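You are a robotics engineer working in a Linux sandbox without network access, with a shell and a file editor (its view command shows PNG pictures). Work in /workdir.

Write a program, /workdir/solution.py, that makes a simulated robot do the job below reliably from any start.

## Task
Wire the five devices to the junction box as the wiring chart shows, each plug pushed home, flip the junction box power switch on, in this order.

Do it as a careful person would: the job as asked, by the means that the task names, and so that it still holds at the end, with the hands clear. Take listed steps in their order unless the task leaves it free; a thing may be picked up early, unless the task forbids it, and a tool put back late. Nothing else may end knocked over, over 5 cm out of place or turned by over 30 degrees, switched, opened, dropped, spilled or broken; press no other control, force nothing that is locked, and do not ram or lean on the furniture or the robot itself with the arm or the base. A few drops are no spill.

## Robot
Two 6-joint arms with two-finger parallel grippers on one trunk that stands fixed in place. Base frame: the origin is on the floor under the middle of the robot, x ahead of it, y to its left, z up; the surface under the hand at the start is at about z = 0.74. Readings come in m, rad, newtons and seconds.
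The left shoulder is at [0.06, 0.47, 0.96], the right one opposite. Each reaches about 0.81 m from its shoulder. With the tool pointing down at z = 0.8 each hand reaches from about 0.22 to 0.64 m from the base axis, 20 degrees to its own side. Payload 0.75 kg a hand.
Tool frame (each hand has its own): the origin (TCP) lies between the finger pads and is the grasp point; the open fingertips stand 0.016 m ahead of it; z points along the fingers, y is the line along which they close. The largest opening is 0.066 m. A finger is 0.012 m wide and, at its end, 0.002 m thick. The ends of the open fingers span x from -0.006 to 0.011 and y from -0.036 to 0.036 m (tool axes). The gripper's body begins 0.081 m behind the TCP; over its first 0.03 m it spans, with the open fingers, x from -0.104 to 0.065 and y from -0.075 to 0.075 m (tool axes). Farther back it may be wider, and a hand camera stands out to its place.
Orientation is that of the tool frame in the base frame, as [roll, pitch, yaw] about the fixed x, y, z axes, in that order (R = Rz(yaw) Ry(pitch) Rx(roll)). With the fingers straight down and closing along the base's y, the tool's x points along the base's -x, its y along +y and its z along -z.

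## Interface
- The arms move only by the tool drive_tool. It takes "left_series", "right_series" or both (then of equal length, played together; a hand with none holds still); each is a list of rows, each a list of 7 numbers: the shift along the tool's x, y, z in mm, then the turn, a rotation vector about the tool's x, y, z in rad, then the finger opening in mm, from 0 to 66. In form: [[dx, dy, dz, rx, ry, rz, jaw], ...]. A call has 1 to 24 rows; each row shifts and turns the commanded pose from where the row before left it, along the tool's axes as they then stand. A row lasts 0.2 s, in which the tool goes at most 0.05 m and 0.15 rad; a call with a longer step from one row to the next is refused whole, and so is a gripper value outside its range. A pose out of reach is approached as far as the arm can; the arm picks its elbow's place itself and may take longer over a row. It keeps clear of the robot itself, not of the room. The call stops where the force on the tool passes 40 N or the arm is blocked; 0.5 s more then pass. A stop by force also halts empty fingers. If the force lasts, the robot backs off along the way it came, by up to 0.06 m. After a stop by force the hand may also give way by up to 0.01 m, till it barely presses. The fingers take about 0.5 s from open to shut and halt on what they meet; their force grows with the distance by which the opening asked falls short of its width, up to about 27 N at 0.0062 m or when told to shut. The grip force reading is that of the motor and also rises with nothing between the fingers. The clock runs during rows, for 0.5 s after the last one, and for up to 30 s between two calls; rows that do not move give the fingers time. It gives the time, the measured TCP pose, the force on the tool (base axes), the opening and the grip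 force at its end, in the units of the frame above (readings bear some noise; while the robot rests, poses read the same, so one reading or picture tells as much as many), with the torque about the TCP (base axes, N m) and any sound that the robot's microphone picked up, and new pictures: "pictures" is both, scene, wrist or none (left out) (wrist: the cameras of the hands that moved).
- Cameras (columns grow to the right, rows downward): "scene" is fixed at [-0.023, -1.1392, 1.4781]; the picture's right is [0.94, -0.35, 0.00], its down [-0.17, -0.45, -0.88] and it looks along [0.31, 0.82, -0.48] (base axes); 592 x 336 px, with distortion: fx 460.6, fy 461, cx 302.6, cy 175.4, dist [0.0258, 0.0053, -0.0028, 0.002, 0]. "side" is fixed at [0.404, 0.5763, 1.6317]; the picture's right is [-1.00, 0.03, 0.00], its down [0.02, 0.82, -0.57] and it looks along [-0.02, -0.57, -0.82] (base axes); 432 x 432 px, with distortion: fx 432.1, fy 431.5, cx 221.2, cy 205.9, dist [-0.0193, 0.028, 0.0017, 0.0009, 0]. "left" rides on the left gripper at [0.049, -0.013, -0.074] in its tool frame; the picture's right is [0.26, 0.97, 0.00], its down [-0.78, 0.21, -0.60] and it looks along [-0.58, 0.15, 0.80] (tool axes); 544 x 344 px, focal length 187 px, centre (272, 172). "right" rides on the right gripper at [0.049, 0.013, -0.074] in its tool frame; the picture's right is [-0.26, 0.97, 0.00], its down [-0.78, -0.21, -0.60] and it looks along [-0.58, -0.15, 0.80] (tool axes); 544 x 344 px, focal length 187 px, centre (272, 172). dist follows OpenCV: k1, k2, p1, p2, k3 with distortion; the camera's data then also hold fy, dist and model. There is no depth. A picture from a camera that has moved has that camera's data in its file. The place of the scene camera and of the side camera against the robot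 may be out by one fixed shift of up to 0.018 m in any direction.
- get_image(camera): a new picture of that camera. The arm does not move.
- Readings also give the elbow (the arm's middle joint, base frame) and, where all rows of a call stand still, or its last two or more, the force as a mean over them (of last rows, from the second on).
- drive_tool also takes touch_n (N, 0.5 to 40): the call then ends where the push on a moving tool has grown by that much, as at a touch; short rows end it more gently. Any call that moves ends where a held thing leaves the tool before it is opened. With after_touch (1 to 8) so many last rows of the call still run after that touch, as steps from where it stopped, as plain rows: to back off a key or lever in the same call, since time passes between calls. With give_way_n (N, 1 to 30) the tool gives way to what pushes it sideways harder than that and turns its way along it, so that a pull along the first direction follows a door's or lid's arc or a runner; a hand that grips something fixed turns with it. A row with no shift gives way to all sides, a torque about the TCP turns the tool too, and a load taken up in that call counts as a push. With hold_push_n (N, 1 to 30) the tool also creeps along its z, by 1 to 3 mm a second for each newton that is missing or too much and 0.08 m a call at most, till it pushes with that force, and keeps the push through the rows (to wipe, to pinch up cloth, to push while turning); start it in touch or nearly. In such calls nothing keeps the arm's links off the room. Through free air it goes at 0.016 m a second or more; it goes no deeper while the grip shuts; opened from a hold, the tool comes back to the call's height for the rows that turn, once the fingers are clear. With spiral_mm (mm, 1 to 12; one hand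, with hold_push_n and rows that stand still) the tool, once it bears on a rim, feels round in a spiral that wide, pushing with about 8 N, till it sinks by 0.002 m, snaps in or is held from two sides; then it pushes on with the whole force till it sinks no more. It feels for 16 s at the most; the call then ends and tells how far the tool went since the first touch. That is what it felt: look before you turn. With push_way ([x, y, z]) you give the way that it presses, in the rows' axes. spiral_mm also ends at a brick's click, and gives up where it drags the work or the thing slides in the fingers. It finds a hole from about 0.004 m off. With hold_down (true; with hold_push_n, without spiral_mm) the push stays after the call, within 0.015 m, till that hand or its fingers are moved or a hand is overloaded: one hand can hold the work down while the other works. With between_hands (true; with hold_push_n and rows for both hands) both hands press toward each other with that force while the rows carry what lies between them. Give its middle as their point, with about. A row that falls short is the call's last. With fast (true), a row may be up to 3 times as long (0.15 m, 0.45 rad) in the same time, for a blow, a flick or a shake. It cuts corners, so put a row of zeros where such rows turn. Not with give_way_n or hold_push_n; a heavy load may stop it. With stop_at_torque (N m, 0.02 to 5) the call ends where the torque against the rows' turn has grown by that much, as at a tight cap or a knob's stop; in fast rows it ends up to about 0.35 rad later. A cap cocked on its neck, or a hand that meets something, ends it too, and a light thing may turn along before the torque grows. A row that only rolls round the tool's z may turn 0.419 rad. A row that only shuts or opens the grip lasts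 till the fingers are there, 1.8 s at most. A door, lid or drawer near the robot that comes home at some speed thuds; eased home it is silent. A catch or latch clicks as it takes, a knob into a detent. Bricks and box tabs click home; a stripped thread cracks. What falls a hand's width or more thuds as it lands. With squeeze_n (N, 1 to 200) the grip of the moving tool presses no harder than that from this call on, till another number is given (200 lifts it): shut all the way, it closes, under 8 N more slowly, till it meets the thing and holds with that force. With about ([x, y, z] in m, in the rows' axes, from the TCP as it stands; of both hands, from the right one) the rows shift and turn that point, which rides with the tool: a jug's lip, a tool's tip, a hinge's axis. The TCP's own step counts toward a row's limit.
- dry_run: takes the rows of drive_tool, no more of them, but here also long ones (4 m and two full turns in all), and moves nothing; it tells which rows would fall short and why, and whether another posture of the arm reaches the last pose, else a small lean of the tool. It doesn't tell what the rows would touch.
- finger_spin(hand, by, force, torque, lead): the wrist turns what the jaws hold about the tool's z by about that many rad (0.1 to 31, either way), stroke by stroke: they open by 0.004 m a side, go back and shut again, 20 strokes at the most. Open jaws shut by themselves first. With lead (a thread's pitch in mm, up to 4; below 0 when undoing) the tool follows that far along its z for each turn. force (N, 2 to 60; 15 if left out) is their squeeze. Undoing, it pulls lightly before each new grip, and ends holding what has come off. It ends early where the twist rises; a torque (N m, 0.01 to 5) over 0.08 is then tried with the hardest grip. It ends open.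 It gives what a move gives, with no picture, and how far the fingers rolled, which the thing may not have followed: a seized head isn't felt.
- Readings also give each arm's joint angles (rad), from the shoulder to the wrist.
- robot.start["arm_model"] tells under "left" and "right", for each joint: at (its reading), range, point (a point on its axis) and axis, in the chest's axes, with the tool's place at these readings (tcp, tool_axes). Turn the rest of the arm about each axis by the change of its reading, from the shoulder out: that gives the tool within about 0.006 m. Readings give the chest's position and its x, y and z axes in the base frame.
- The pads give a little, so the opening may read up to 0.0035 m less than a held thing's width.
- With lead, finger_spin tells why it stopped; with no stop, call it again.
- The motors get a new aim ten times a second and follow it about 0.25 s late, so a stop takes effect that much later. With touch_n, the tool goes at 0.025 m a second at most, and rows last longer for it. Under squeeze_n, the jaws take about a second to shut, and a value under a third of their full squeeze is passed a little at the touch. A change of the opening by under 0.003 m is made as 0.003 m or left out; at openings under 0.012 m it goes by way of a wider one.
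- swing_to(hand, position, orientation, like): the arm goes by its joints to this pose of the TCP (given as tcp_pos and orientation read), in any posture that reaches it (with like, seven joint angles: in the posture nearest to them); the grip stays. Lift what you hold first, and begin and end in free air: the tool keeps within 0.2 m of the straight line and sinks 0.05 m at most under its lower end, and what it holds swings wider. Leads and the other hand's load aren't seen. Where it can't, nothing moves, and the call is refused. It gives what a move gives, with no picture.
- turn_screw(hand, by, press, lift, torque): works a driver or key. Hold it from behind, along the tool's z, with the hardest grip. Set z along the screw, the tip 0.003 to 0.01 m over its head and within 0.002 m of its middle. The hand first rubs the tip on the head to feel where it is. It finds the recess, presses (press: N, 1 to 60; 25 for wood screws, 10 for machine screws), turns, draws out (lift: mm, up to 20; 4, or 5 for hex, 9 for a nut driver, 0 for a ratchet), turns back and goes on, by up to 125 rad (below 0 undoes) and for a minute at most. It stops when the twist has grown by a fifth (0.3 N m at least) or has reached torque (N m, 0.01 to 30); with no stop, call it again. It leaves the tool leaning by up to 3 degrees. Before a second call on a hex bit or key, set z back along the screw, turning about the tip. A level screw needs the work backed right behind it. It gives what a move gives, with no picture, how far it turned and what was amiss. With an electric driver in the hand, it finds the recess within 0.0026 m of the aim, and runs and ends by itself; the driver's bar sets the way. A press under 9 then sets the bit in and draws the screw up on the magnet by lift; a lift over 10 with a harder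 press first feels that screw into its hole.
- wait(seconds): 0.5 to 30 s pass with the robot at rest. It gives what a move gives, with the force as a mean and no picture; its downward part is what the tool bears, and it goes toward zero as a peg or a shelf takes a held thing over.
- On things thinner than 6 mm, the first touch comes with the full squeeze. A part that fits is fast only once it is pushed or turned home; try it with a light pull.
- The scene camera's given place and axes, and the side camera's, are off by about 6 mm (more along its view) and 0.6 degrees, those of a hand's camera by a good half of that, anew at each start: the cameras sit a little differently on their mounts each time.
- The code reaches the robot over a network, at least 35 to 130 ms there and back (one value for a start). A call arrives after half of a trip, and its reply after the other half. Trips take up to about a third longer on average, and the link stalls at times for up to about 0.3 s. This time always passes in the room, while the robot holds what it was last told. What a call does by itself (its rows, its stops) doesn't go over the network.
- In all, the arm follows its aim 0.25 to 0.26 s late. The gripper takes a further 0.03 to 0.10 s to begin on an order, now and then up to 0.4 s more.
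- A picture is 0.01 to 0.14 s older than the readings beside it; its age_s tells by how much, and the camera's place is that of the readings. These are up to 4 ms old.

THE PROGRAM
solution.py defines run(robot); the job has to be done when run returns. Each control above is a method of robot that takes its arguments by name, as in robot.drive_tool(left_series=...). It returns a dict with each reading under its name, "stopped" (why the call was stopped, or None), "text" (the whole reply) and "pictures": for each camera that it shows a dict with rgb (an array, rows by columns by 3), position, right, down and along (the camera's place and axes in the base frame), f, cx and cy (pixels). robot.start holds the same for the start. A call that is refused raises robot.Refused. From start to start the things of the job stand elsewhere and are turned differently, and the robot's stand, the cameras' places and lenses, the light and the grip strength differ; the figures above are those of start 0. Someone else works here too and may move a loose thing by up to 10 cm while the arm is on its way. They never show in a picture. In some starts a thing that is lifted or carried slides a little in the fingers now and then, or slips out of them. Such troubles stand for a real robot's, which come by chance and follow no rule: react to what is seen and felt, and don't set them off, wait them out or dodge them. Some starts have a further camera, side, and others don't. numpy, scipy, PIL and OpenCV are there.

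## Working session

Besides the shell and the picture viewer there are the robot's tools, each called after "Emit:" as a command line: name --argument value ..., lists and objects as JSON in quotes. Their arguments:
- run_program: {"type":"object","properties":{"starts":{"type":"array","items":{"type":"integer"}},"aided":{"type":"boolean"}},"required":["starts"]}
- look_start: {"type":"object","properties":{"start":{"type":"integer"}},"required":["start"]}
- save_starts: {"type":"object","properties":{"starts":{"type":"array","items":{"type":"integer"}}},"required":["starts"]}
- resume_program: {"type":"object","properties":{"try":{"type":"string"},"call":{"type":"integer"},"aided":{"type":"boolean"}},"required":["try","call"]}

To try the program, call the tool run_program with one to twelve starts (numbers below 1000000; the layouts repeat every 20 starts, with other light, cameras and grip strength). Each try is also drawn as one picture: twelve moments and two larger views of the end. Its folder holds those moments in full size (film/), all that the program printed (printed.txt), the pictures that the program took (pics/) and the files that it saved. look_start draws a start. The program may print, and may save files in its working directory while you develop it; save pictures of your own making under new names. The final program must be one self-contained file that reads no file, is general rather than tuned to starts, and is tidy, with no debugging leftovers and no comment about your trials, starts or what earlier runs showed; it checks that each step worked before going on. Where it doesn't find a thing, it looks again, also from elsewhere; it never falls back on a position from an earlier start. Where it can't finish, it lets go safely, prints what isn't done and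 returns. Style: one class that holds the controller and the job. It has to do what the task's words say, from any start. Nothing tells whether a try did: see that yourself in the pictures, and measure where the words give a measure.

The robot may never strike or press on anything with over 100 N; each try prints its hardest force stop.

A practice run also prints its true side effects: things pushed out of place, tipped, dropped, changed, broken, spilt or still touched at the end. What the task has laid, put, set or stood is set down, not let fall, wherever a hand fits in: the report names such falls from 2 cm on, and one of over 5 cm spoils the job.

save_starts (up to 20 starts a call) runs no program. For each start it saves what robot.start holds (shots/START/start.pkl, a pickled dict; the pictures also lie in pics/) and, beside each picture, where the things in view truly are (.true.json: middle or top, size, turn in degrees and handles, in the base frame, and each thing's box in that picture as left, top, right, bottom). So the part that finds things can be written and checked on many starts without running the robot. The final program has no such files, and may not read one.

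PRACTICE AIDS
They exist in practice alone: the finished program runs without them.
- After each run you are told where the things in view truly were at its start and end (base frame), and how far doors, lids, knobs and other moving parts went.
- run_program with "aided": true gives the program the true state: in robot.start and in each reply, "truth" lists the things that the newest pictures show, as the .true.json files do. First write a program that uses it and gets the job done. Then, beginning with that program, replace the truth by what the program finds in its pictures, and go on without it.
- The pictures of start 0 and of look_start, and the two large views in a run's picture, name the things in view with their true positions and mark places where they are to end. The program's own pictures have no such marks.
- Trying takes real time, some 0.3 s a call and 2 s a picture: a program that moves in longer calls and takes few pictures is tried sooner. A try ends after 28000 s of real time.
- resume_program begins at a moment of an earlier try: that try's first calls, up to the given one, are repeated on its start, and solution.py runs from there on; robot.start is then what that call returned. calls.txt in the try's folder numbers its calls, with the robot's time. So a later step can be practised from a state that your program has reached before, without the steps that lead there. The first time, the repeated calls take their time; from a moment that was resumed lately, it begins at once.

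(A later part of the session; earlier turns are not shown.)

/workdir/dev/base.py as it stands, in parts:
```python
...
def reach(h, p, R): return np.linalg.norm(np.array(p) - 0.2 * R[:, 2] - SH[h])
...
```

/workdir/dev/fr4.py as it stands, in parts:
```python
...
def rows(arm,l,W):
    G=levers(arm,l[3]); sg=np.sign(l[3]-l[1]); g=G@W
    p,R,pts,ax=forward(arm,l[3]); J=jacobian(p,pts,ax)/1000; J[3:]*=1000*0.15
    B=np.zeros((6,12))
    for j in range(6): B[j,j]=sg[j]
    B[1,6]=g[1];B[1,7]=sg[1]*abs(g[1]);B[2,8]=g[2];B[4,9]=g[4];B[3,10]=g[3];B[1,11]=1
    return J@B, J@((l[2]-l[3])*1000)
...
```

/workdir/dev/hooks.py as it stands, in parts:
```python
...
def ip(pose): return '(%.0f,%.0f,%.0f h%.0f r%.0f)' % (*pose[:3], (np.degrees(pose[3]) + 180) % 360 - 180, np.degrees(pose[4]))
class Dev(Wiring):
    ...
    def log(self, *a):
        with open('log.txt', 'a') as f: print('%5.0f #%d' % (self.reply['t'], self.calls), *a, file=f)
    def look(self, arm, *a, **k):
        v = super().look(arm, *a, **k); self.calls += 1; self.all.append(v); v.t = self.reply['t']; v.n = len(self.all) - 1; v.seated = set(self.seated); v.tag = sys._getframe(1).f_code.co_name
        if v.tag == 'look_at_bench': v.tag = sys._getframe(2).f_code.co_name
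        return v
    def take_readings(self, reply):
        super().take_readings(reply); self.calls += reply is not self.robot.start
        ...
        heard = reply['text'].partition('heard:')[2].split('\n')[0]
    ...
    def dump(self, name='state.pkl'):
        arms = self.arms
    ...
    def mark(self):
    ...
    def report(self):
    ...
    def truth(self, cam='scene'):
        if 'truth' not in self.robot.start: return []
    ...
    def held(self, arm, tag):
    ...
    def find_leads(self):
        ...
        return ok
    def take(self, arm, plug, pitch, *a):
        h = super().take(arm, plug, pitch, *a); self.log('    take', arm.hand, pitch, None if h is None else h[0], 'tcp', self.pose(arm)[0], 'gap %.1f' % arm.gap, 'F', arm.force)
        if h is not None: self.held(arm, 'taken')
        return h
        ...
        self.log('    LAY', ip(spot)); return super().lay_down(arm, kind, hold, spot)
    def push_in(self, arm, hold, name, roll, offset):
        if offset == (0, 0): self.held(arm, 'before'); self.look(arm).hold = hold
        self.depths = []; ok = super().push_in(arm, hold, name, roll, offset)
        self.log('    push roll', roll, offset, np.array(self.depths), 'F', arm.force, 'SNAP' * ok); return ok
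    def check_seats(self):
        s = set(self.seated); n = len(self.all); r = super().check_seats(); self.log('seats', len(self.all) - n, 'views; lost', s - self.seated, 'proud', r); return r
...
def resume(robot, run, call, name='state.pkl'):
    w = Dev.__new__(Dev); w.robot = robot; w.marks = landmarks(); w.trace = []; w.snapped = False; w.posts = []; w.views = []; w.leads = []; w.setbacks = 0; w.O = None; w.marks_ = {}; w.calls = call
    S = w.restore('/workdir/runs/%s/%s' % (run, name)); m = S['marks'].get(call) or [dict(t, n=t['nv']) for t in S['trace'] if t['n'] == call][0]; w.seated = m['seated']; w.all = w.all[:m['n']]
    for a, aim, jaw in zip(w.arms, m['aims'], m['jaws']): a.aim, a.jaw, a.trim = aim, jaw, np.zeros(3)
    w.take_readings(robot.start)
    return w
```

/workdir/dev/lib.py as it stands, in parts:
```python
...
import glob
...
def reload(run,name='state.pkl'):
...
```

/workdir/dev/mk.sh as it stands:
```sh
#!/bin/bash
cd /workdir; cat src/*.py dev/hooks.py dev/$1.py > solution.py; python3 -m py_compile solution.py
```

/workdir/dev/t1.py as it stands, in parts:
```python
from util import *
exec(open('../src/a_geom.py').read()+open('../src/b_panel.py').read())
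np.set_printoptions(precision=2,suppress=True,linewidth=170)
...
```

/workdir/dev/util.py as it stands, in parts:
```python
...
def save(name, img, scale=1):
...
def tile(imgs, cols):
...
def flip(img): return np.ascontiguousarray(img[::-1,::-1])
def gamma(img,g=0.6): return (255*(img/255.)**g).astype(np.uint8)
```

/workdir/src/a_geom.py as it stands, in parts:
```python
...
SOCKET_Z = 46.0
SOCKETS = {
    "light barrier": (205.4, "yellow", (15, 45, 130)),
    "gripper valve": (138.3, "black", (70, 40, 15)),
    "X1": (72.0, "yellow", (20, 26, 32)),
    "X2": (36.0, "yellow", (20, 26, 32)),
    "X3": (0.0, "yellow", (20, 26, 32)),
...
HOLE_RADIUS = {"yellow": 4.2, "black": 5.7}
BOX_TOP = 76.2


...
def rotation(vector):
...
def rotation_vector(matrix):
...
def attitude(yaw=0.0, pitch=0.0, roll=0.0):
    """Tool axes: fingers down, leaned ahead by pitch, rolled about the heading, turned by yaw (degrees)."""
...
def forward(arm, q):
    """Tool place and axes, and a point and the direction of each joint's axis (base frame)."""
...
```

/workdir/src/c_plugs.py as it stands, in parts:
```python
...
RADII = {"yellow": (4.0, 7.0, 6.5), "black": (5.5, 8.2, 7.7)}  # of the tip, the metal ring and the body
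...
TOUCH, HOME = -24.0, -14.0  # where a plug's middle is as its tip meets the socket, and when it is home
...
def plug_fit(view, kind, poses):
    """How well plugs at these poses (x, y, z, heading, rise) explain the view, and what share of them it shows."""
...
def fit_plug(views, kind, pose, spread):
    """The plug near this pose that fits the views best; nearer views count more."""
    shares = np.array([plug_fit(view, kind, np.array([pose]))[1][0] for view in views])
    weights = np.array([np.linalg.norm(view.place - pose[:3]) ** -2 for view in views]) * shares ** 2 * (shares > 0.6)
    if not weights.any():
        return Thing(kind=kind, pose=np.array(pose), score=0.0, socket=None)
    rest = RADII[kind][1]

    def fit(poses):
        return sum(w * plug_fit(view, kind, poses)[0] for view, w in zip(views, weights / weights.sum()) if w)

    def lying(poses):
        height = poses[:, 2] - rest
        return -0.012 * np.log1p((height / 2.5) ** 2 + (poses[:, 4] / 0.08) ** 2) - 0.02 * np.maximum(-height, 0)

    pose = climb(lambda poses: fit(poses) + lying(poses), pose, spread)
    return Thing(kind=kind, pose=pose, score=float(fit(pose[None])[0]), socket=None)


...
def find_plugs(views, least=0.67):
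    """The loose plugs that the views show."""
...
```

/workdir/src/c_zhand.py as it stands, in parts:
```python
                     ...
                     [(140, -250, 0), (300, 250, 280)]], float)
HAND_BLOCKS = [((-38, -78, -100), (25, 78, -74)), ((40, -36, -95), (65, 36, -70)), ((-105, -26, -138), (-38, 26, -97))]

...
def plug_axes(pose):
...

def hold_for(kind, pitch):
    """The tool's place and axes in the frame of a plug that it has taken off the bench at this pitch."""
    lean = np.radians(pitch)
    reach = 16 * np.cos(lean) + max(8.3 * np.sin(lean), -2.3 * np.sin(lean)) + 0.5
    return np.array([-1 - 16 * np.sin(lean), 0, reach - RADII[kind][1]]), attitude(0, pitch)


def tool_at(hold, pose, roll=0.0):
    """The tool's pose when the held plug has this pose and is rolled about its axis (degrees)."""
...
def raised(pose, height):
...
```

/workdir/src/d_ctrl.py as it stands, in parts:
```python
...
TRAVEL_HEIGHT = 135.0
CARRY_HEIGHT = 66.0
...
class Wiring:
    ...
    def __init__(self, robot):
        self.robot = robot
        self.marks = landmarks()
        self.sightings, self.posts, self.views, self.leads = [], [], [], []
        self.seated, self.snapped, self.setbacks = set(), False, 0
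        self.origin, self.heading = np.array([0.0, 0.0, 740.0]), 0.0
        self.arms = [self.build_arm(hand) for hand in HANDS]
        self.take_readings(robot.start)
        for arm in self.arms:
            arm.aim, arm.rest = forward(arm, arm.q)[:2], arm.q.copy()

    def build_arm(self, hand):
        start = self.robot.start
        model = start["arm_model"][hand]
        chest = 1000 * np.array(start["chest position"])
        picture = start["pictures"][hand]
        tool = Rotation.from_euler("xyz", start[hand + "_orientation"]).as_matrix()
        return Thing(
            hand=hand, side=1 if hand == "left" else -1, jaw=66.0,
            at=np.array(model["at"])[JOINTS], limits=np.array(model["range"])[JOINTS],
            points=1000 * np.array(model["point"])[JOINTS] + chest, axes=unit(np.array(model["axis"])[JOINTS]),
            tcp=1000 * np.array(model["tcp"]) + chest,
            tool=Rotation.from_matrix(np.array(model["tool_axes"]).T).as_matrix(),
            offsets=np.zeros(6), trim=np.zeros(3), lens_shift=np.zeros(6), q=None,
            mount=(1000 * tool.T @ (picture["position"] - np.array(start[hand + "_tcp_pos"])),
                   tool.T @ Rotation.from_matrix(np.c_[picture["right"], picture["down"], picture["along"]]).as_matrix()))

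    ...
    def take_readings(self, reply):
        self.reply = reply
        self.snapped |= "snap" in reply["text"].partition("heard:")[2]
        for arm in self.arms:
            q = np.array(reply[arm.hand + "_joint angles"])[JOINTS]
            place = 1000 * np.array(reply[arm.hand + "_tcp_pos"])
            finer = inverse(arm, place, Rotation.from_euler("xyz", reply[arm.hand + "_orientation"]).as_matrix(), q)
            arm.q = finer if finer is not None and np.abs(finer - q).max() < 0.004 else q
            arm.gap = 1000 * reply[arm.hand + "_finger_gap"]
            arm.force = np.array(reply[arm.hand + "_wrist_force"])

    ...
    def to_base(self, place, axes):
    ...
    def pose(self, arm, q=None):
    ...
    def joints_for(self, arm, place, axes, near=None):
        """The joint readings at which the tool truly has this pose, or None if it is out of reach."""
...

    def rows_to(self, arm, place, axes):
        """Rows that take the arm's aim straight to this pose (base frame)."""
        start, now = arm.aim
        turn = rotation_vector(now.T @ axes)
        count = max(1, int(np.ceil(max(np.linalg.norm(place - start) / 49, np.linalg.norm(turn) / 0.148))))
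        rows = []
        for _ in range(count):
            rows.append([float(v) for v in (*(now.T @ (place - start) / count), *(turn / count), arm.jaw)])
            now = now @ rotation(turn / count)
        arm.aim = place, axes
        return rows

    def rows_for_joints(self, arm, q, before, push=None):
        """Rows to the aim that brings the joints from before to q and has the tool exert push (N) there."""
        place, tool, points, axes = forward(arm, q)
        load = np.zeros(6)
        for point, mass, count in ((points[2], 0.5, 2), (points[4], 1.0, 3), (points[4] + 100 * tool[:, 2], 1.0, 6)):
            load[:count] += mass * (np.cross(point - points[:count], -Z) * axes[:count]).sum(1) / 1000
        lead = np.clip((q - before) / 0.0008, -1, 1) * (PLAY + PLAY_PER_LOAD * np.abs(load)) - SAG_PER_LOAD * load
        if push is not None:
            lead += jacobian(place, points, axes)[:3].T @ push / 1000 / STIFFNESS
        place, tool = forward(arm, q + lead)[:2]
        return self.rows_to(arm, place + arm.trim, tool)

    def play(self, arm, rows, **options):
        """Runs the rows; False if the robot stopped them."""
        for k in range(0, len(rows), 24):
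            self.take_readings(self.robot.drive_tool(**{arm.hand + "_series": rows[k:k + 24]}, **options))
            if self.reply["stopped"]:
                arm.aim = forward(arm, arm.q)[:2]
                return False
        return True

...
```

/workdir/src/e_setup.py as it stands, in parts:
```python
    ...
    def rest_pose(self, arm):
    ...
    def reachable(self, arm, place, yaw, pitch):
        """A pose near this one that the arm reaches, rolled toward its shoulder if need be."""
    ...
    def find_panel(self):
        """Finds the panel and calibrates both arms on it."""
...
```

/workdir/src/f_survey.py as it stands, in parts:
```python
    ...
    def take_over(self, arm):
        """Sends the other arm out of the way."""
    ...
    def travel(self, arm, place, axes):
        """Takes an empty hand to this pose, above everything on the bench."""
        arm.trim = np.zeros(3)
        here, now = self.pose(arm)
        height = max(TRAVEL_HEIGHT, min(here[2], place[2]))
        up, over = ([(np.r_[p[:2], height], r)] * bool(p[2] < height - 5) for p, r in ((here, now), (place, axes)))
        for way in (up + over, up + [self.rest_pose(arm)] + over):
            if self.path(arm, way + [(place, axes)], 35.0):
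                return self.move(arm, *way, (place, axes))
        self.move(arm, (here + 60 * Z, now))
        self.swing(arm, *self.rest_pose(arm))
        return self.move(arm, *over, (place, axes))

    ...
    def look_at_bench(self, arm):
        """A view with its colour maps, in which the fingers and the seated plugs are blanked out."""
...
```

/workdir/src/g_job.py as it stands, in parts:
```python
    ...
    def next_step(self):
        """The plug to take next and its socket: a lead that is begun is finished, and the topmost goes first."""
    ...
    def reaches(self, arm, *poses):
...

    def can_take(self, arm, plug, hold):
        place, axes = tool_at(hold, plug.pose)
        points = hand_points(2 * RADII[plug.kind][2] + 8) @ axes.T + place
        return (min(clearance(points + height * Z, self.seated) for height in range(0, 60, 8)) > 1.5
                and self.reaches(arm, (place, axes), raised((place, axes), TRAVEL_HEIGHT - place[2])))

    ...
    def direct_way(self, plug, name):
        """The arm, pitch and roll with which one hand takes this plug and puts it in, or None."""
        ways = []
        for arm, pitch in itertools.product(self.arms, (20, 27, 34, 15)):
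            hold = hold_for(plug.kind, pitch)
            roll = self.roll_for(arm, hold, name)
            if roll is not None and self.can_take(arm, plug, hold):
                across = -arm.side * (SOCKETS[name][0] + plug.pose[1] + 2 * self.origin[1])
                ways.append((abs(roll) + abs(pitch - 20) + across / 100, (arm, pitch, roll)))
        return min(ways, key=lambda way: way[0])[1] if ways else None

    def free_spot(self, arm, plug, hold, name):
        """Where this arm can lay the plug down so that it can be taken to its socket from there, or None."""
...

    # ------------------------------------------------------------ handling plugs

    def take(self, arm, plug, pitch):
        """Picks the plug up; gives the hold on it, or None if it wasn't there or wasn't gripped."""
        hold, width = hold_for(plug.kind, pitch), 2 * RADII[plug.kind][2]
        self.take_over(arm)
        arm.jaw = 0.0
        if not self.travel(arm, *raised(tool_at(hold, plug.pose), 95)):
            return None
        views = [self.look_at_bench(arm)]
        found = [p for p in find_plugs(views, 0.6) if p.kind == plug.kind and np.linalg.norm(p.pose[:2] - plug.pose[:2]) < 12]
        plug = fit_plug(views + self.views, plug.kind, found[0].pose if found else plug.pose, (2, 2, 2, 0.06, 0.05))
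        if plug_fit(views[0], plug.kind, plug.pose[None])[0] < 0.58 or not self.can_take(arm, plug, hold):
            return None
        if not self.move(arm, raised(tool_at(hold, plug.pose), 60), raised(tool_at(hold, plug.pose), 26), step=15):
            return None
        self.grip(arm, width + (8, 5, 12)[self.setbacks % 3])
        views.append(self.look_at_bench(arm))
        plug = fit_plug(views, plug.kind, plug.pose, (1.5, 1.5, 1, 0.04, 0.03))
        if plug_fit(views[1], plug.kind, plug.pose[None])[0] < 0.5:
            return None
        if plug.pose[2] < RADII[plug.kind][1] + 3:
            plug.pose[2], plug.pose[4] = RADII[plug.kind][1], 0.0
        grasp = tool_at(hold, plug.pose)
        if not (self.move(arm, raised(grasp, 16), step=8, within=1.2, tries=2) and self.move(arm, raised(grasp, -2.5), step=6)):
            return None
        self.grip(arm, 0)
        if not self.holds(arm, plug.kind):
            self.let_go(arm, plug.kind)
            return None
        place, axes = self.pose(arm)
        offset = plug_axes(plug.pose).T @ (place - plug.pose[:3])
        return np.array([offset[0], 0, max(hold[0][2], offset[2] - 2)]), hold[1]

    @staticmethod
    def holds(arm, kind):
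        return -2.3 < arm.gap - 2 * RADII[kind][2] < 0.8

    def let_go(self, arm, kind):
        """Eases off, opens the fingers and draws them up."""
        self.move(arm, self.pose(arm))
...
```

View /workdir/v/q.png

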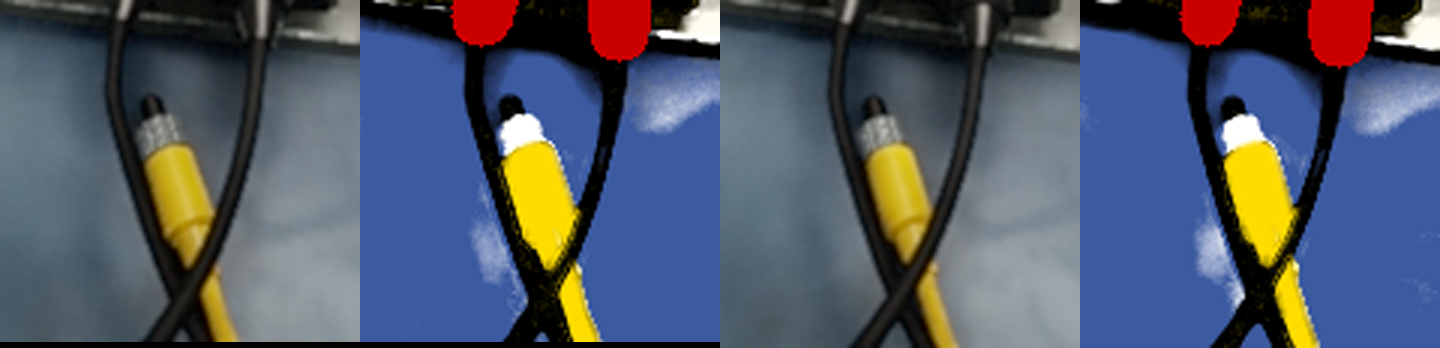

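```bash
cd /workdir && python3 - <<'E'
import re
def sub(f,a,b):
    s=open(f).read(); assert s.count(a)==1,(f,a,s.count(a)); open(f,'w').write(s.replace(a,b))
f='src/d_ctrl.py'
s=open(f).read()
i=s.index('    def play(self'); 
s=s[:i]+'''    def play(self, arm, rows):
        """Runs the rows; False if the robot stopped them, which leaves the arm's aim uncertain."""
        for k in range(0, len(rows), 24):
            self.take_readings(self.robot.drive_tool(**{arm.hand + "_series": rows[k:k + 24]}))
            if self.reply["stopped"]:
                arm.aim, arm.astray = forward(arm, arm.q)[:2], True
                return False
        return True

    def path(self, arm, poses, step, start=None):
        """Joint readings along straight lines through these poses, or None if one is out of reach."""
        joints = [arm.q if start is None else self.joints_for(arm, *start)]
        start, now = start or self.pose(arm)
        for place, axes in poses:
            place, turn = np.asarray(place, float), rotation_vector(axes @ now.T)
            count = max(1, int(np.ceil(max(np.linalg.norm(place - start) / step, np.linalg.norm(turn) / (step / 300)))))
            for share in np.arange(1, count + 1) / count:
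                if joints[-1] is not None:
                    joints.append(self.joints_for(arm, start + share * (place - start), rotation(share * turn) @ now, joints[-1]))
            start, now = place, axes
        return None if joints[-1] is None else joints

    def move(self, arm, *poses, step=35.0, start=None, push=None):
        """Goes through these poses. Given the start it was last sent to, no joint turns back to mend a small miss."""
        joints = self.path(arm, poses, step, start)
        return joints is not None and self.play(
            arm, [row for before, q in zip(joints, joints[1:]) for row in self.rows_for_joints(arm, q, before, push)])

    def swing(self, arm, place, axes):
        """Goes to this pose (base frame) by the joints, after which the arm's aim is known exactly."""
        try:
            self.take_readings(self.robot.swing_to(
                hand=arm.hand, position=(place / 1000).tolist(), orientation=Rotation.from_matrix(axes).as_euler("xyz").tolist(),
                like=self.reply[arm.hand + "_joint angles"]))
        except self.robot.Refused:
            return
        arm.astray = bool(self.reply["stopped"])
        arm.aim = forward(arm, arm.q)[:2] if arm.astray else (place, axes)

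    def regain_aim(self, arm):
        """To be called in free air."""
        if arm.astray:
            self.swing(arm, *arm.aim)

    def grip(self, arm, opening):
        arm.jaw = float(opening)
        self.play(arm, [[0.0] * 6 + [arm.jaw]] * 2)
'''
open(f,'w').write(s)
sub(f,'else -1, jaw=66.0,','else -1, jaw=66.0, astray=False,')
sub(f,'self.snapped |= "snap" in reply["text"].partition("heard:")[2]','self.heard += reply["text"].partition("heard:")[2]')
sub(f,'self.seated, self.snapped, self.setbacks = set(), False, 0','self.seated, self.heard, self.setbacks = set(), "", 0')
sub('src/e_setup.py','self.swing(arm, *self.rest_pose(arm))','self.swing(arm, *self.to_base(*self.rest_pose(arm)))')
f='src/f_survey.py'
sub(f,'''        here, now = self.pose(arm)
        height''','''        if arm.astray:
            self.move(arm, raised(self.pose(arm), max(TRAVEL_HEIGHT - self.pose(arm)[0][2], 5)))
            self.regain_aim(arm)
        here, now = self.pose(arm)
        height''')
sub(f,'self.swing(arm, *self.rest_pose(arm))','self.swing(arm, *self.to_base(*self.rest_pose(arm)))')
f='src/c_zhand.py'
sub(f,'''def hold_for(kind, pitch):
    """The tool's place and axes in the frame of a plug that it has taken off the bench at this pitch."""''','''def hold_for(kind, pitch, yaw=0):
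    """The tool's place and axes in the frame of a plug that it has taken off the bench at this pitch and yaw."""''')
sub(f,'''    return np.array([-1 - 16 * np.sin(lean), 0, reach - RADII[kind][1]]), attitude(0, pitch)''',
'''    return np.array([-1 - 16 * np.sin(lean) * np.cos(np.radians(yaw)), 0, reach - RADII[kind][1]]), attitude(yaw, pitch)''')
f='src/c_plugs.py'
sub(f,'''    return Thing(kind=kind, pose=pose, score=float(fit(pose[None])[0]), socket=None)''','''    score = float(fit(pose[None])[0])
    if pose[2] < rest + 3:
        pose[2], pose[4] = rest, 0.0
    return Thing(kind=kind, pose=pose, score=score, socket=None)''')
f='src/g_job.py'
s=open(f).read()
i=s.index('    # ------------------------------------------------------------ handling plugs')
s=s[:i]+'''    # ------------------------------------------------------------ handling plugs

    def take(self, arm, plug, hold):
        """Picks the plug up; gives the hold as it came out, or None if the plug wasn't there or wasn't gripped."""
        self.take_over(arm)
        arm.jaw = 0.0
        if not self.travel(arm, *raised(tool_at(hold, plug.pose), 95)):
            return None
        views = [self.look_at_bench(arm)]
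        found = [p for p in find_plugs(views, 0.6) if p.kind == plug.kind and np.linalg.norm(p.pose[:2] - plug.pose[:2]) < 12]
        plug = fit_plug(views + self.views, plug.kind, found[0].pose if found else plug.pose, (2, 2, 2, 0.06, 0.05))
        if plug_fit(views[0], plug.kind, plug.pose[None])[0] < 0.58 or not self.can_take(arm, plug, hold, 0.1):
            return None
        above = raised(tool_at(hold, plug.pose), 26)
        if not self.move(arm, raised(above, 34), above, step=15):
            return None
        self.grip(arm, 2 * RADII[plug.kind][2] + (8, 5, 12)[self.setbacks % 3])
        arm.trim = np.clip(above[0] - self.pose(arm)[0], -3, 3) * (0.7, 0.7, 0)
        views.append(self.look_at_bench(arm))
        plug = fit_plug(views, plug.kind, plug.pose, (1.5, 1.5, 1, 0.04, 0.03))
        grasp = tool_at(hold, plug.pose)
        if plug_fit(views[1], plug.kind, plug.pose[None])[0] < 0.5 or not self.move(arm, raised(grasp, 18), raised(grasp, -2.5), step=6):
            return None
        self.grip(arm, 0)
        offset = plug_axes(plug.pose).T @ (self.pose(arm)[0] - plug.pose[:3])
        if self.holds(arm, plug.kind) and offset[2] < hold[0][2] + 5:
            return offset * (1, 0, 1), hold[1]
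        self.let_go(arm, plug.kind)
        return None

    @staticmethod
    def holds(arm, kind):
        return -2.3 < arm.gap - 2 * RADII[kind][2] < 0.8

    def ease(self, arm):
        """Takes the force off the tool where it stands."""
        self.play(arm, self.rows_for_joints(arm, arm.q, arm.q, stride=12))

    def let_go(self, arm, kind):
        """Eases off, opens the fingers and draws them up."""
        self.ease(arm)
        self.grip(arm, max(arm.gap, 2 * RADII[kind][2]) + 7)
        place, axes = self.pose(arm)
        self.move(arm, (place + 50 * Z - 8 * axes[:, 2], axes), step=15)

    def carry(self, arm, hold, goal, roll=0.0):
        """Lifts the held plug over the cables and brings it above the goal, keeping away from the panel."""
        arm.trim = np.zeros(3)
        place, axes = self.pose(arm)
        lifted = np.r_[place[:2], CARRY_HEIGHT + hold[0][2]]
        over, final = tool_at(hold, (*goal[:2], CARRY_HEIGHT, *goal[3:]), roll)
        way = [(lifted, axes), (np.minimum(lifted, (-70, np.inf, np.inf)), axes), (np.minimum(over, (-85, np.inf, np.inf)), final)]
        if abs(over[1] - lifted[1]) < 25:
            way = way[:1]
        if arm.astray:
            self.move(arm, way[0], step=18)
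            self.regain_aim(arm)
        return self.move(arm, *way, (over, final), step=18)

    def lay_down(self, arm, kind, hold, spot):
        if self.carry(arm, hold, spot):
            self.move(arm, raised(tool_at(hold, spot), 12), step=12)
            self.move(arm, tool_at(hold, spot), step=5)
        self.let_go(arm, kind)

    def line_up(self, arm, mouth):
        """Brings the tool to 4 mm short of this pose; the stroke is repeated, trimmed by its miss, till it ends in line."""
        back, near = ahead(mouth, -15), ahead(mouth, -4)
        for _ in range(4):
            if not self.move(arm, back, step=8):
                return False
            self.regain_aim(arm)
            if not self.move(arm, near, step=4, start=back):
                return False
            miss = near[0] - self.pose(arm)[0]
            if np.linalg.norm(miss[1:]) < 0.9:
                break
            arm.trim = np.clip(arm.trim + 0.85 * miss, -8, 8)
        return True

    def push_in(self, arm, mouth):
        """Pushes the held plug on from where its tip meets the socket, ever harder while it gives; True once it snaps home."""
        self.heard = ""
        free = self.line_up(arm, mouth) and self.move(arm, ahead(mouth, 1.5), step=3, start=ahead(mouth, -4))
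        depths = [self.pose(arm)[0][0] - mouth[0][0]]
        for force in (3, 7, 12, 17, 22, 26, 30, 34):
            if not free or "snap" in self.heard or depths[-1] > 15 or (force > 12 and depths[-1] < min(depths[0] + 1.2, 4)):
                break
            here = (self.pose(arm)[0], mouth[1]) if depths[-1] > 2 else ahead(mouth, depths[-1])
            free = self.move(arm, ahead(here, 2.5), step=3, start=here, push=force * X)
            depths.append(self.pose(arm)[0][0] - mouth[0][0])
        self.ease(arm)
        return "snap" in self.heard

    def connect(self, plug, name):
        """One try at bringing this plug into this socket, or to where that can be done."""
        way = self.direct_way(plug, name)
        if way is None:
            return self.shift(plug, name)
        arm, hold, roll = way
        hold = self.take(arm, plug, hold)
        if hold is None:
            return False
        y = SOCKETS[name][0]
        if self.carry(arm, hold, (TOUCH - 15, y, SOCKET_Z, 0, 0), roll):
            for dy, dz in ((0, 0), (0, 2.5), (0, -2.5), (2.5, 0), (-2.5, 0), (0, 5), (0, -5)):
                if not self.holds(arm, plug.kind):
                    break
                if self.push_in(arm, tool_at(hold, (TOUCH, y + dy, SOCKET_Z + dz, 0, 0), roll)):
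                    self.seated.add(name)
                    self.let_go(arm, plug.kind)
                    return True
            self.move(arm, tool_at(hold, (TOUCH - 15, y, SOCKET_Z, 0, 0), roll), step=8)
        spot = self.free_spot(arm, plug, hold, name) if arm.gap > 3 else None
        if spot is None:
            self.let_go(arm, plug.kind)
        else:
            self.lay_down(arm, plug.kind, hold, spot)
        return False

    def shift(self, plug, name):
        """Lays the plug where a hand that reaches its socket can take it."""
        for yaw, pitch, arm in itertools.product((0, 180), (20, 30, 10, 0, 42, -12), self.arms):
            hold = hold_for(plug.kind, pitch, yaw)
            spot = self.free_spot(arm, plug, hold, name) if self.can_take(arm, plug, hold) else None
            if spot is not None:
                hold = self.take(arm, plug, hold)
                if hold is not None:
                    self.lay_down(arm, plug.kind, hold, spot)
                return hold is not None
        return False

    def wire(self):
        """Plugs the leads in; True when all plugs are seen to be home."""
        for _ in range(24):
            if len(self.seated) == len(SOCKETS):
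                self.check_seats()
                if len(self.seated) == len(SOCKETS):
                    return True
            if not self.find_leads():
                return False
            self.setbacks = 0 if self.connect(*self.next_step()) else self.setbacks + 1
            if self.setbacks > 3:
                return False
        return False

    # ------------------------------------------------------------ the power switch

    def press_switch(self):
        """Presses the near end of the rocker with shut fingers, ever harder till it clicks or has given way."""
        ways = [(arm, attitude(-arm.side * yaw, pitch)) for yaw, pitch in ((0, 20), (25, 25), (45, 30)) for arm in self.arms]
        ways = [(arm, (ROCKER_END - axes @ FINGERTIP, axes)) for arm, axes in ways]
        arm, touch = next(way for way in ways if self.reaches(way[0], raised(way[1], -6), raised(way[1], 45)))
        self.take_over(arm)
        arm.jaw = 0.0
        self.travel(arm, *raised(touch, 45))
        self.move(arm, raised(touch, 20), step=10)
        self.move(arm, raised(touch, 8), step=5)
        arm.trim = np.clip(touch[0] + 8 * Z - self.pose(arm)[0], -3, 3)
        self.heard = ""
        for force in (0, 4, 8, 13, 19, 26, 33):
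            if not self.move(arm, raised(touch, -2), step=4, start=raised(touch, 2), push=-force * Z) or "click" in self.heard:
                break
        self.ease(arm)
        self.move(arm, raised(touch, 45), step=15)
        return arm
'''
open(f,'w').write(s)
sub(f,'def can_take(self, arm, plug, hold):','def can_take(self, arm, plug, hold, room=2.5):')
sub(f,'range(0, 60, 8)) > 1.5','range(0, 60, 8)) > room')
sub(f,'The arm, pitch and roll with','The arm, hold and roll with')
sub(f,'(20, 27, 34, 15)','(20, 27, 34, 42, 15)')
sub(f,'(arm, pitch, roll)))','(arm, hold, roll)))')
f='src/d_ctrl.py'
sub(f,'def rows_to(self, arm, place, axes):','def rows_to(self, arm, place, axes, stride):')
sub(f,'max(np.linalg.norm(place - start) / 49, np.linalg.norm(turn) / 0.148)','max(np.linalg.norm(place - start), 332 * np.linalg.norm(turn)) / stride')
sub(f,'q, before, push=None):','q, before, push=None, stride=49):')
sub(f,'place + arm.trim, tool)','place + arm.trim, tool, stride)')
open('src/c_zhand.py','a').write('''

def ahead(pose, length):
    return pose[0] + length * X, pose[1]
''')
sub('src/c_zhand.py','HAND_BLOCKS =','FINGERTIP = np.array([8.3, 0, 16])\nHAND_BLOCKS =')
sub('src/a_geom.py','BOX_TOP = 76.2','BOX_TOP = 76.2\nROCKER_END = np.array([36.0, -40.0, 85.0])')
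f='dev/hooks.py'
sub(f,'''    def take(self, arm, plug, pitch, *a):
        h = super().take(arm, plug, pitch, *a); self.log('    take', arm.hand, pitch, None''','''    def take(self, arm, plug, hold, *a):
        h = super().take(arm, plug, hold, *a); self.log('    take', arm.hand, '%.0f' % np.degrees(np.arcsin(hold[1][0, 2])), 'flip' * bool(hold[1][0, 0] > 0), None''')
s=open(f).read(); i=s.index('    def push_in'); j=s.index('    def check_seats')
s=s[:i]+'''    def line_up(self, arm, mouth):
        n = self.calls; ok = super().line_up(arm, mouth); self.lined = (self.calls - n, self.pose(arm)[0] - mouth[0]); self.held(arm, 'before'); self.look(arm); self.k = len(self.trace); return ok
    def push_in(self, arm, mouth):
        ok = super().push_in(arm, mouth); i = self.arms.index(arm); P = np.array([self.pose(arm, t['q'][i])[0] - mouth[0] for t in self.trace[self.k:]] or [np.zeros(3)])
        self.log('    push', *self.lined, 'touch', P[0, 1:], 'depth', P[:, 0], 'end', P[-1, 1:], 'Fx', min(t['F'][i][0] for t in self.trace[self.k - 1:]), 'SNAP' * ok); return ok
    def press_switch(self):
        k = len(self.trace); arm = super().press_switch(); i = self.arms.index(arm)
        for t in self.trace[k:][-10:]:
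            p, R = self.pose(arm, t['q'][i]); self.log('    switch', arm.hand, p + R @ FINGERTIP, t['F'][i], t['text'].partition('heard:')[2][:40])
        return arm
'''+s[j:]
s=s.replace("w.snapped = False","w.heard = ''").replace("a.aim, a.jaw, a.trim = aim, jaw, np.zeros(3)","a.aim, a.jaw, a.trim, a.astray = aim, jaw, np.zeros(3), False")
open(f,'w').write(s)
E
cat > dev/e15.py <<'E'
def run(robot):
    w = Dev(robot); t0 = time.time(); ok = False
    try:
        w.find_panel(); w.report()
        ok = w.wire(); w.mark()
        if ok:
            arm = w.press_switch(); w.travel(arm, *w.reachable(arm, (-20, -58, 150), 0, 20)); w.look(arm)
        w.take_over(None)
    except Exception: w.log(traceback.format_exc())
    w.log('END', ok, sorted(set(SOCKETS) - w.seated), 'real %.0f' % (time.time() - t0), [ip(q) for q in w.truth()]); print(ok, sorted(set(SOCKETS) - w.seated))
    w.dump()
E
cat > dev/lg.sh <<'E'
#!/bin/bash
# compact view of logs: lg.sh run...
for r in "$@"; do echo "== $r"; grep -v -E "survey|taken|before" /workdir/runs/$r/log.txt | cut -c1-170 | tr -s ' '; done
E
chmod +x dev/lg.sh; ./dev/mk.sh e15
```

```text
(no output)
```

Emit:
run_program --starts '[20,21]' --aided true

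```text
start 20: the program ran to its end; ended at 407 s after 357 calls; force stops 0; side effects: none; picture: runs/020_start20/film.png
truly, at the start (base frame, m): yellow lead middle [0.315, 0.275, 0.743]; yellow plug middle [0.381, 0.366, 0.747], turned -67.0 degrees; yellow plug middle [0.426, 0.26, 0.747], turned -67.0 degrees; black lead middle [0.304, -0.065, 0.745]; black plug middle [0.415, -0.05, 0.748], turned -113.0 degrees; black plug middle [0.375, -0.151, 0.748], turned -110.0 degrees; yellow lead middle [0.304, -0.424, 0.743]; yellow plug middle [0.399, -0.363, 0.747], turned -88.0 degrees; yellow plug middle [0.402, -0.479, 0.747], turned -88.0 degrees; black lead middle [0.239, 0.057, 0.744]; black plug middle [0.348, 0.089, 0.748], turned -106.0 degrees; black plug middle [0.317, -0.026, 0.749], turned -105.0 degrees; yellow lead middle [0.297, -0.05, 0.743]; yellow plug middle [0.382, 0.02, 0.747], turned -83.0 degrees; yellow plug middle [0.404, -0.095, 0.747], turned -84.0 degrees; junction box power switch middle [0.516, -0.09, 0.819], turned to -7.0 degrees (shut -7.0, open 7.0)
truly, at the end (base frame, m): yellow lead middle [0.315, 0.275, 0.743]; yellow plug middle [0.381, 0.366, 0.747], turned -67.0 degrees; yellow plug middle [0.426, 0.26, 0.747], turned -67.0 degrees; black lead middle [0.383, -0.2, 0.762]; black plug middle [0.455, -0.085, 0.787], turned -92.0 degrees; black plug middle [0.456, -0.32, 0.786], turned -91.0 degrees; yellow lead middle [0.304, -0.424, 0.743]; yellow plug middle [0.399, -0.363, 0.747], turned -88.0 degrees; yellow plug middle [0.402, -0.479, 0.747], turned -88.0 degrees; black lead middle [0.374, -0.019, 0.765]; black plug middle [0.456, 0.088, 0.786], turned -89.0 degrees; black plug middle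 [0.455, -0.123, 0.785], turned -88.0 degrees; yellow lead middle [0.318, -0.086, 0.743]; yellow plug middle [0.381, 0.017, 0.747], turned -57.0 degrees; yellow plug middle [0.423, -0.095, 0.747], turned -58.0 degrees; junction box power switch middle [0.516, -0.09, 0.819], turned to -7.0 degrees (shut -7.0, open 7.0)
truly, parts that move: junction box power switch turns from -7 (shut) to 7 (open) degrees: -7 at the start, -7 to -7 on the way, -7 at the end
False ['X1', 'X2', 'X3', 'cylinder switch', 'light barrier', 'pressure switch']

start 21: the program ran to its end; ended at 585 s after 487 calls; force stops 0; side effects: none; picture: runs/020_start21/film.png
truly, at the start (base frame, m): yellow lead middle [0.331, 0.373, 0.743]; yellow plug middle [0.38, 0.475, 0.747], turned -57.0 degrees; yellow plug middle [0.444, 0.378, 0.747], turned -57.0 degrees; black lead middle [0.306, -0.134, 0.743]; black plug middle [0.391, -0.059, 0.748], turned -80.0 degrees; black plug middle [0.412, -0.173, 0.748], turned -80.0 degrees; yellow lead middle [0.237, -0.226, 0.744]; yellow plug middle [0.319, -0.147, 0.747], turned -76.0 degrees; yellow plug middle [0.344, -0.261, 0.747], turned -77.0 degrees; black lead middle [0.252, 0.249, 0.743]; black plug middle [0.361, 0.277, 0.748], turned -106.0 degrees; black plug middle [0.329, 0.166, 0.748], turned -106.0 degrees; yellow lead middle [0.304, 0.041, 0.743]; yellow plug middle [0.388, 0.116, 0.747], turned -79.0 degrees; yellow plug middle [0.41, 0.002, 0.747], turned -79.0 degrees; junction box power switch middle [0.516, 0.01, 0.819], turned to -7.0 degrees (shut -7.0, open 7.0)
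truly, at the end (base frame, m): yellow lead middle [0.365, 0.17, 0.771]; yellow plug middle [0.456, 0.255, 0.786], turned -90.0 degrees; yellow plug middle [0.456, 0.086, 0.786], turned -90.0 degrees; black lead middle [0.378, -0.102, 0.769]; black plug middle [0.456, 0.014, 0.786], turned -89.0 degrees; black plug middle [0.456, -0.22, 0.786], turned -90.0 degrees; yellow lead middle [0.372, -0.043, 0.77]; yellow plug middle [0.456, 0.049, 0.786], turned -88.0 degrees; yellow plug middle [0.455, -0.155, 0.787], turned -90.0 degrees; black lead middle [0.372, 0.082, 0.769]; black plug middle [0.456, 0.188, 0.786], turned -89.0 degrees; black plug middle [0.456, -0.022, 0.786], turned -90.0 degrees; yellow lead middle [0.372, 0.016, 0.768]; yellow plug middle [0.456, 0.122, 0.786], turned -89.0 degrees; yellow plug middle [0.456, -0.088, 0.786], turned -91.0 degrees; junction box power switch middle [0.516, 0.01, 0.819], turned to 7.0 degrees (shut -7.0, open 7.0)
truly, parts that move: junction box power switch turns from -7 (shut) to 7 (open) degrees: -7 at the start, -7 to 7 on the way, 7 at the end
True []
```

```bash
cd /workdir && dev/lg.sh $(ls runs | tail -2)
```

```text
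== 020_start20
 37 #34 calibrated [0.31, 0.57, 0.77] [467.4 -48.9 737.7]
 52 #47 CONNECT signal lamp (-96,-100,8 h-20 r0)
 67 #55 take right 20 [-5.6 -0. 10.9] tcp [-101.2 -99.3 19.1] gap 14.9 F [-2.5 -3.6 6.2]
 79 #67 push 2 [-4.6 0.3 -0. ] touch [ 1.1 -0.5] depth [0.1 1.5 3.2 4.7 8.7 8.8] end [ 0.7 -0.4] Fx -13.5 SNAP
 96 #83 CONNECT X4 (-78,-23,8 h41 r0)
 112 #91 take right 20 [-4.9 0. 10.7] tcp [-82.1 -25. 18.9] gap 15.2 F [-2. -2. 4.3]
 126 #105 push 4 [-4. 0.2 0.2] touch [-0.2 -0.3] depth [-0.4 0.7 2.5 3.9 8.1 7.7] end [-0.5 -0.4] Fx -16.6 SNAP
 142 #119 CONNECT gripper valve (-121,134,8 h30 r0)
 154 #126 take left 20 [-6.4 -0. 11. ] tcp [-123.7 128.6 19.2] gap 14.9 F [-1.9 3. 5.8]
 166 #139 push 2 [-5.6 0.4 -0. ] touch [-0.3 -0.5] depth [-0.4 0.6 2. 3.2 4.5 8.7 8.6] end [ 0.5 -0.7] Fx -18.1 SNAP
 182 #153 CONNECT X5 (-77,-89,8 h-46 r0)
 194 #160 take right 20 [-7.2 0. 10.6] tcp [-79.4 -84.6 18.8] gap 14.9 F [-2.9 -2.2 8.1]
 211 #177 !! push_in stopped in row 1 (right hand): the arm was blocked; the commanded pose is now the measured one 
 212 #178 push 4 [-5.2 -0.2 -0.4] touch [ 0. -0.3] depth [ 1.3 3.1 3.8 4.4 5.3 6.2 7.1 9.2 15.4 15.1] end [-0.4 2.2] Fx -26.5 
 222 #191 !! push_in stopped in row 1 (right hand): the arm was blocked; the commanded pose is now the measured one 
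 223 #192 push 3 [-3.5 0.7 -0.2] touch [-0.5 -0.2] depth [ 1.6 9.7 12.4 13.3 13.5 14.3 14.6 14.4 14.2] end [0.4 3.5] Fx -31.3 
 234 #206 !! push_in stopped in row 1 (right hand): the arm was blocked; the commanded pose is now the measured one 
 235 #207 push 3 [-3.6 -0.4 -0.8] touch [0.2 0.4] depth [ 1.2 9.6 10.2 10.4 10.6 10.7 10.7 11.3 11. 11.4] end [-1.4 2. ] Fx -31.0 
 245 #220 push 3 [-4.4 0.5 0. ] touch [ 0.4 -0.3] depth [ 1.7 11.9 13.9 14.4 14.5 14.7 20.1 19.2] end [-2.7 7.1] Fx -29.4 
 256 #232 push 2 [-4.1 0. -0.8] touch [ 0.3 -0.3] depth [ 2. 10.8 14.4 14.6 14.7 14.7 15. 15.9] end [-5.4 1.8] Fx -28.9 
 264 #242 push 4 [-3.9 0.1 0.4] touch [0.8 0.8] depth [ 1.4 9.4 16.1 16. ] end [-5.8 4.7] Fx -7.6 
 272 #252 push 4 [-4.8 -0.1 0.1] touch [0.1 0.4] depth [ 1.9 10.7 15.8 15.8] end [-7.1 4.1] Fx -8.6 
 274 #253 LAY (-95,-10,8 h0 r0)
 283 #259 FAILED X5
 295 #270 CONNECT X5 (-109,-4,8 h-31 r0)
 310 #278 take right 20 [-6.2 0. 10.6] tcp [-113.9 -2.8 18.8] gap 14.9 F [-3.2 -3. 4.4]
 325 #294 !! push_in stopped in row 1 (right hand): the arm was blocked; the commanded pose is now the measured one snap
 326 #295 push 4 [-3.8 -0.1 0.6] touch [0.1 0.4] depth [ 0.7 2.2 4. 5.1 5.7 6.5 9.4 13.2 12.9] end [-0.4 0.2] Fx -23.4 SNAP
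 343 #311 CONNECT cylinder switch (-51,-51,7 h29 r0)
 361 #322 take right 34 None tcp [-61.6 -50.6 81.4] gap 19.8 F [ 0.9 1.8 -2.4]
 361 #322 FAILED cylinder switch
 374 #333 CONNECT cylinder switch (-47,-45,7 h32 r0)
 374 #333 FAILED cylinder switch
 387 #344 CONNECT cylinder switch (-48,-45,7 h32 r0)
 387 #344 FAILED cylinder switch
 401 #355 CONNECT cylinder switch (-47,-45,7 h32 r0)
 401 #355 FAILED cylinder switch
 407 #357 END False ['X1', 'X2', 'X3', 'cylinder switch', 'light barrier', 'pressure switch'] real 669 ['(-89,416,7 h23 r0)', '(-44,310,7 h23 r0)', '(-15,-35,47 h-2 r-2)
== 020_start21
 38 #34 calibrated [0.34, 0.71, 1.1] [463.1 47.7 739.7]
 55 #47 CONNECT cylinder switch (-60,-48,7 h11 r0)
 67 #54 take right 20 [-5. 0. 10.5] tcp [-66.1 -45.1 17.5] gap 12.0 F [-1.7 -0.7 1.1]
 82 #70 !! push_in stopped in row 1 (right hand): the arm was blocked; the commanded pose is now the measured one 
 82 #70 push 4 [-4.1 -0.1 0.2] touch [0.1 0.3] depth [-1.4 -0.6 1.2 2.4 3.4 5.7 8. 7.5] end [0.3 0.1] Fx -25.7 SNAP
 98 #84 CONNECT X1 (-82,61,7 h42 r0)
 110 #91 take left 20 [-5. 0. 12.] tcp [-84.8 57.1 19. ] gap 12.2 F [-1.5 4.2 4.7]
 125 #105 push 4 [-4.3 0.5 0.4] touch [-0.1 0. ] depth [0.2 1.6 3.8 5.6 9.5 9.3] end [ 0.2 -0.2] Fx -14.1 SNAP
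 140 #117 CONNECT X5 (-141,118,8 h-16 r0)
 154 #125 take left 20 [-5.1 0. 10.8] tcp [-145.8 119.7 19. ] gap 15.0 F [-3. 4. 7.5]
 170 #139 push 4 [-4.4 -0.6 -0.3] touch [-0.7 -0. ] depth [-0.6 0.9 2.4 4.5 9.2 8.2] end [-0.3 -0.4] Fx -18.4 SNAP
 184 #151 CONNECT gripper valve (-119,141,8 h55 r0)
 198 #159 take left 20 [-6.1 -0. 10.8] tcp [-120.8 136.5 19. ] gap 15.0 F [-2.9 3.2 5.8]
 213 #173 push 4 [-4.2 0.3 0.6] touch [-0.3 0.5] depth [0.6 2.6 3.9 5.3 8.7 9.8] end [-0. 0.4] Fx -12.6 SNAP
 228 #185 CONNECT X3 (-149,-197,7 h13 r0)
 238 #192 take right 20 [-4.5 0. 10.9] tcp [-155.1 -196.5 17.9] gap 12.0 F [-2.3 -1.3 3.8]
 254 #206 push 4 [-4.2 -0.6 0.2] touch [0.1 0.3] depth [0.4 2.3 3.6 5. 8.7 8.5] end [-0.2 -0.4] Fx -16.8 SNAP
 267 #218 CONNECT pressure switch (-138,-256,7 h-79 r0)
 280 #226 take right 20 [-6.7 0. 10.4] tcp [-140.8 -249.6 17.4] gap 12.2 F [-4. -4.2 9.2]
 303 #246 push 6 [-4.4 -0. 0.4] touch [0.4 0.5] depth [ 1.1 2.2 3.3 4.7 6. 6.7 8.3 10. 10. ] end [0.1 0.3] Fx -26.4 SNAP
 333 #271 CONNECT X4 (-79,-109,8 h10 r0)
 346 #278 take right 20 [-2.5 0. 9.9] tcp [ -81.5 -107.4 18.1] gap 15.0 F [0.1 0.8 1.7]
 361 #293 push 6 [-4.2 0.3 -0.1] touch [ 1.8 -0.9] depth [-3. -2.9 -2.7 -2.6 -2.7] end [ 2.2 -1.6] Fx -17.0 
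 369 #302 push 2 [-4.5 0.6 -0.1] touch [ 2.5 -1.1] depth [-3.1 -3.1 -3. -2.6 -3.2] end [ 3.2 -3.7] Fx -12.9 
 377 #312 !! push_in stopped in row 1 (right hand): the arm was blocked; the commanded pose is now the measured one 
 378 #313 push 2 [-3.5 -0.2 -0.6] touch [ 0.5 -0.8] depth [-1.7 -0.5 0.6 1.8 2.7 2.9 2.9] end [ 0.2 -0.5] Fx -21.5 
 387 #323 push 3 [-4.7 0.3 0.5] touch [ 1.2 -0.8] depth [-3.2 -3.1 -3.1 -2.9 -3.4] end [ 1.6 -3.4] Fx -16.4 
 395 #333 push 2 [-4.4 -0.6 -0.2] touch [ 1.7 -0.7] depth [-2.2 -2.1 -1. 1.6 7.1 6.5] end [ 2.4 -1. ] Fx -14.6 SNAP
 425 #358 CONNECT signal lamp (-56,-216,8 h-28 r0)
 442 #368 take right 20 None tcp [ -61.1 -207.7 81.8] gap 22.8 F [ 0.3 0.6 -1.6]
 442 #368 FAILED signal lamp
 452 #377 CONNECT signal lamp (-54,-212,8 h-27 r0)
 465 #385 take right 20 [-7. 0. 9.7] tcp [ -59.6 -205.9 17.9] gap 15.0 F [-3.1 -1.8 5.9]
 481 #400 push 4 [-4.2 -0.3 -0.1] touch [0.5 0.1] depth [ 0.5 2.1 3.3 4.6 5.6 9. 10. ] end [ 0.4 -0.1] Fx -16.7 SNAP
 495 #412 CONNECT X2 (-27,328,7 h33 r0)
 506 #419 take left 20 [-5. -0. 11.9] tcp [-29.7 322.9 18.9] gap 12.2 F [-7.7 2.1 13. ]
 523 #434 push 4 [-3.9 0. 0.6] touch [-0. 0.3] depth [0.4 1.7 3.4 4.6 9.2 9.1] end [0.2 0.2] Fx -15.6 SNAP
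 531 #441 CONNECT light barrier (-124,268,7 h67 r0)
 541 #448 take left 20 [-6.5 -0. 12.2] tcp [-125.4 263.1 19.2] gap 12.2 F [-9.1 4. 20.7]
 562 #466 push 6 [-3.9 0. 0.4] touch [-0.4 0.2] depth [ 1. 2.7 4.2 5.7 8.3 10.7 10.6] end [-0.4 -0. ] Fx -22.2 SNAP
 572 #477 seats 4 views; lost set() proud []
 578 #481 !! press_switch click
 580 #483 switch left [ 35. -40.2 127.4] [-3. 2.6 -0.5] 
 580 #483 switch left [ 34.6 -40.8 104.2] [0.2 0.3 1.8] 
 580 #483 switch left [ 35.5 -41.8 92.9] [0.5 0.1 0.1] 
 580 #483 switch left [ 34.2 -41.2 83.1] [-1.1 -1. 2.2] click
stops so far: 2
 580 #483 switch left [ 34.3 -42.4 83.5] [ 1.8 -1.5 -1.3] 
 580 #483 switch left [ 33.8 -40.2 127.4] [-0.4 0.7 -1.5] 
 585 #487 END True [] real 978 ['(-14,205,46 h0 r0)', '(-14,36,46 h0 r0)', '(-14,-36,46 h1 r1)', '(-14,-270,46 h0 r0)', '(-14,-1,46 h2 r0)', '(-15,-205,47 h0 r-2)', '(-1
```

```bash
cd /workdir/dev && grep -A3 "#278 " ../runs/020_start21/log.txt | cut -c1-120 | head -4; python3 - <<'E'
from lib import *
w=reload('020_start20')
print([(t['n'],round(t['gap'][1],1)) for t in w.S['trace'] if 169<=t['n']<=192])
for t in w.S['trace']:
    if 312<=t['n']<=322: print(t['n'],w.pose(w.arms[1],t['q'][1])[0],t['F'][1],round(t['gap'][1],1))
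V=[v for v in w.all if 345<v.t<362 and v.tag=='take']
w=reload('020_start21')
for t in w.S['trace']:
    if 361<=t['n']<=368: print(t['n'],w.pose(w.arms[1],t['q'][1])[0],t['F'][1],round(t['gap'][1],1))
V+=[v for v in w.all if 425<v.t<443 and v.tag=='take']+[v for v in w.all if 333<v.t<358 and v.tag in('take','line_up')][1:]
save('q',tile([flip(gamma(v.rgb,.7)) for v in V],3))
E
```

```text
  346 #278     take right 20  [-2.5  0.   9.9] tcp [ -81.5 -107.4   18.1] gap 15.0 F [0.1 0.8 1.7]
  346 #279     taken (-76,-106,9 h12 r5) in hand [-2.1  0.2 10.6] gap 15.0
  356 #287     before (-25,-36,47 h1 r4) in hand [-2.4 -0.3 10.2] gap 15.0
  361 #293     push 6 [-4.2  0.3 -0.1] touch [ 1.8 -0.9] depth [-3.  -2.9 -2.7 -2.6 -2.7] end [ 2.2 -1.6] Fx -17.0 
[(169, 14.9), (170, 14.9), (171, 14.9), (172, 14.9), (173, 14.9), (174, 14.9), (175, 14.9), (176, 14.9), (177, 14.9), (178, 14.9), (179, 14.9), (180, 14.9), (181, 14.9), (184, 14.9), (185, 14.9), (186, 14.9), (187, 14.9), (188, 14.9), (189, 14.9), (190, 14.9), (191, 14.9), (192, 14.9)]
312 [-200.2 -389.4  269.8] [0.7 0.8 1.3] 66.0
313 [-60.6 -57.3 113. ] [ 0.5 -0.4  0.9] 0.0
315 [-62.7 -53.8  44.4] [-0.8 -1.   2.2] 0.0
316 [-61.2 -55.2  42.6] [-1.5 -1.8  0.6] 20.5
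318 [-55.  -50.8  28.2] [-2.8 -4.3 15.2] 20.1
319 [-55.2 -50.5  25.1] [-3.7 -2.5 10.9] 11.8
320 [-55.7 -48.7  26. ] [-1.9  0.7  0.1] 11.8
321 [-56.2 -49.4  25.7] [-1.5  0.3  0.7] 19.2
322 [-61.6 -50.6  81.4] [ 0.9  1.8 -2.4] 19.8
361 [ -63.5 -214.1   44.5] [1.  0.4 1.3] 0.0
362 [ -65.4 -214.6   42.9] [-1.4 -0.7  1. ] 22.8
364 [ -59.1 -211.4   24.7] [-7.4 -6.4 13.3] 21.6
365 [ -58.4 -210.    24.3] [-5.  -6.5 13.8] 14.7
366 [ -58.2 -210.9   25.7] [-3.6 -2.3  9.1] 14.7
367 [ -58.7 -211.    25.7] [-3.7 -4.1  5.5] 21.9
368 [ -61.1 -207.7   81.8] [ 0.3  0.6 -1.6] 22.8
```

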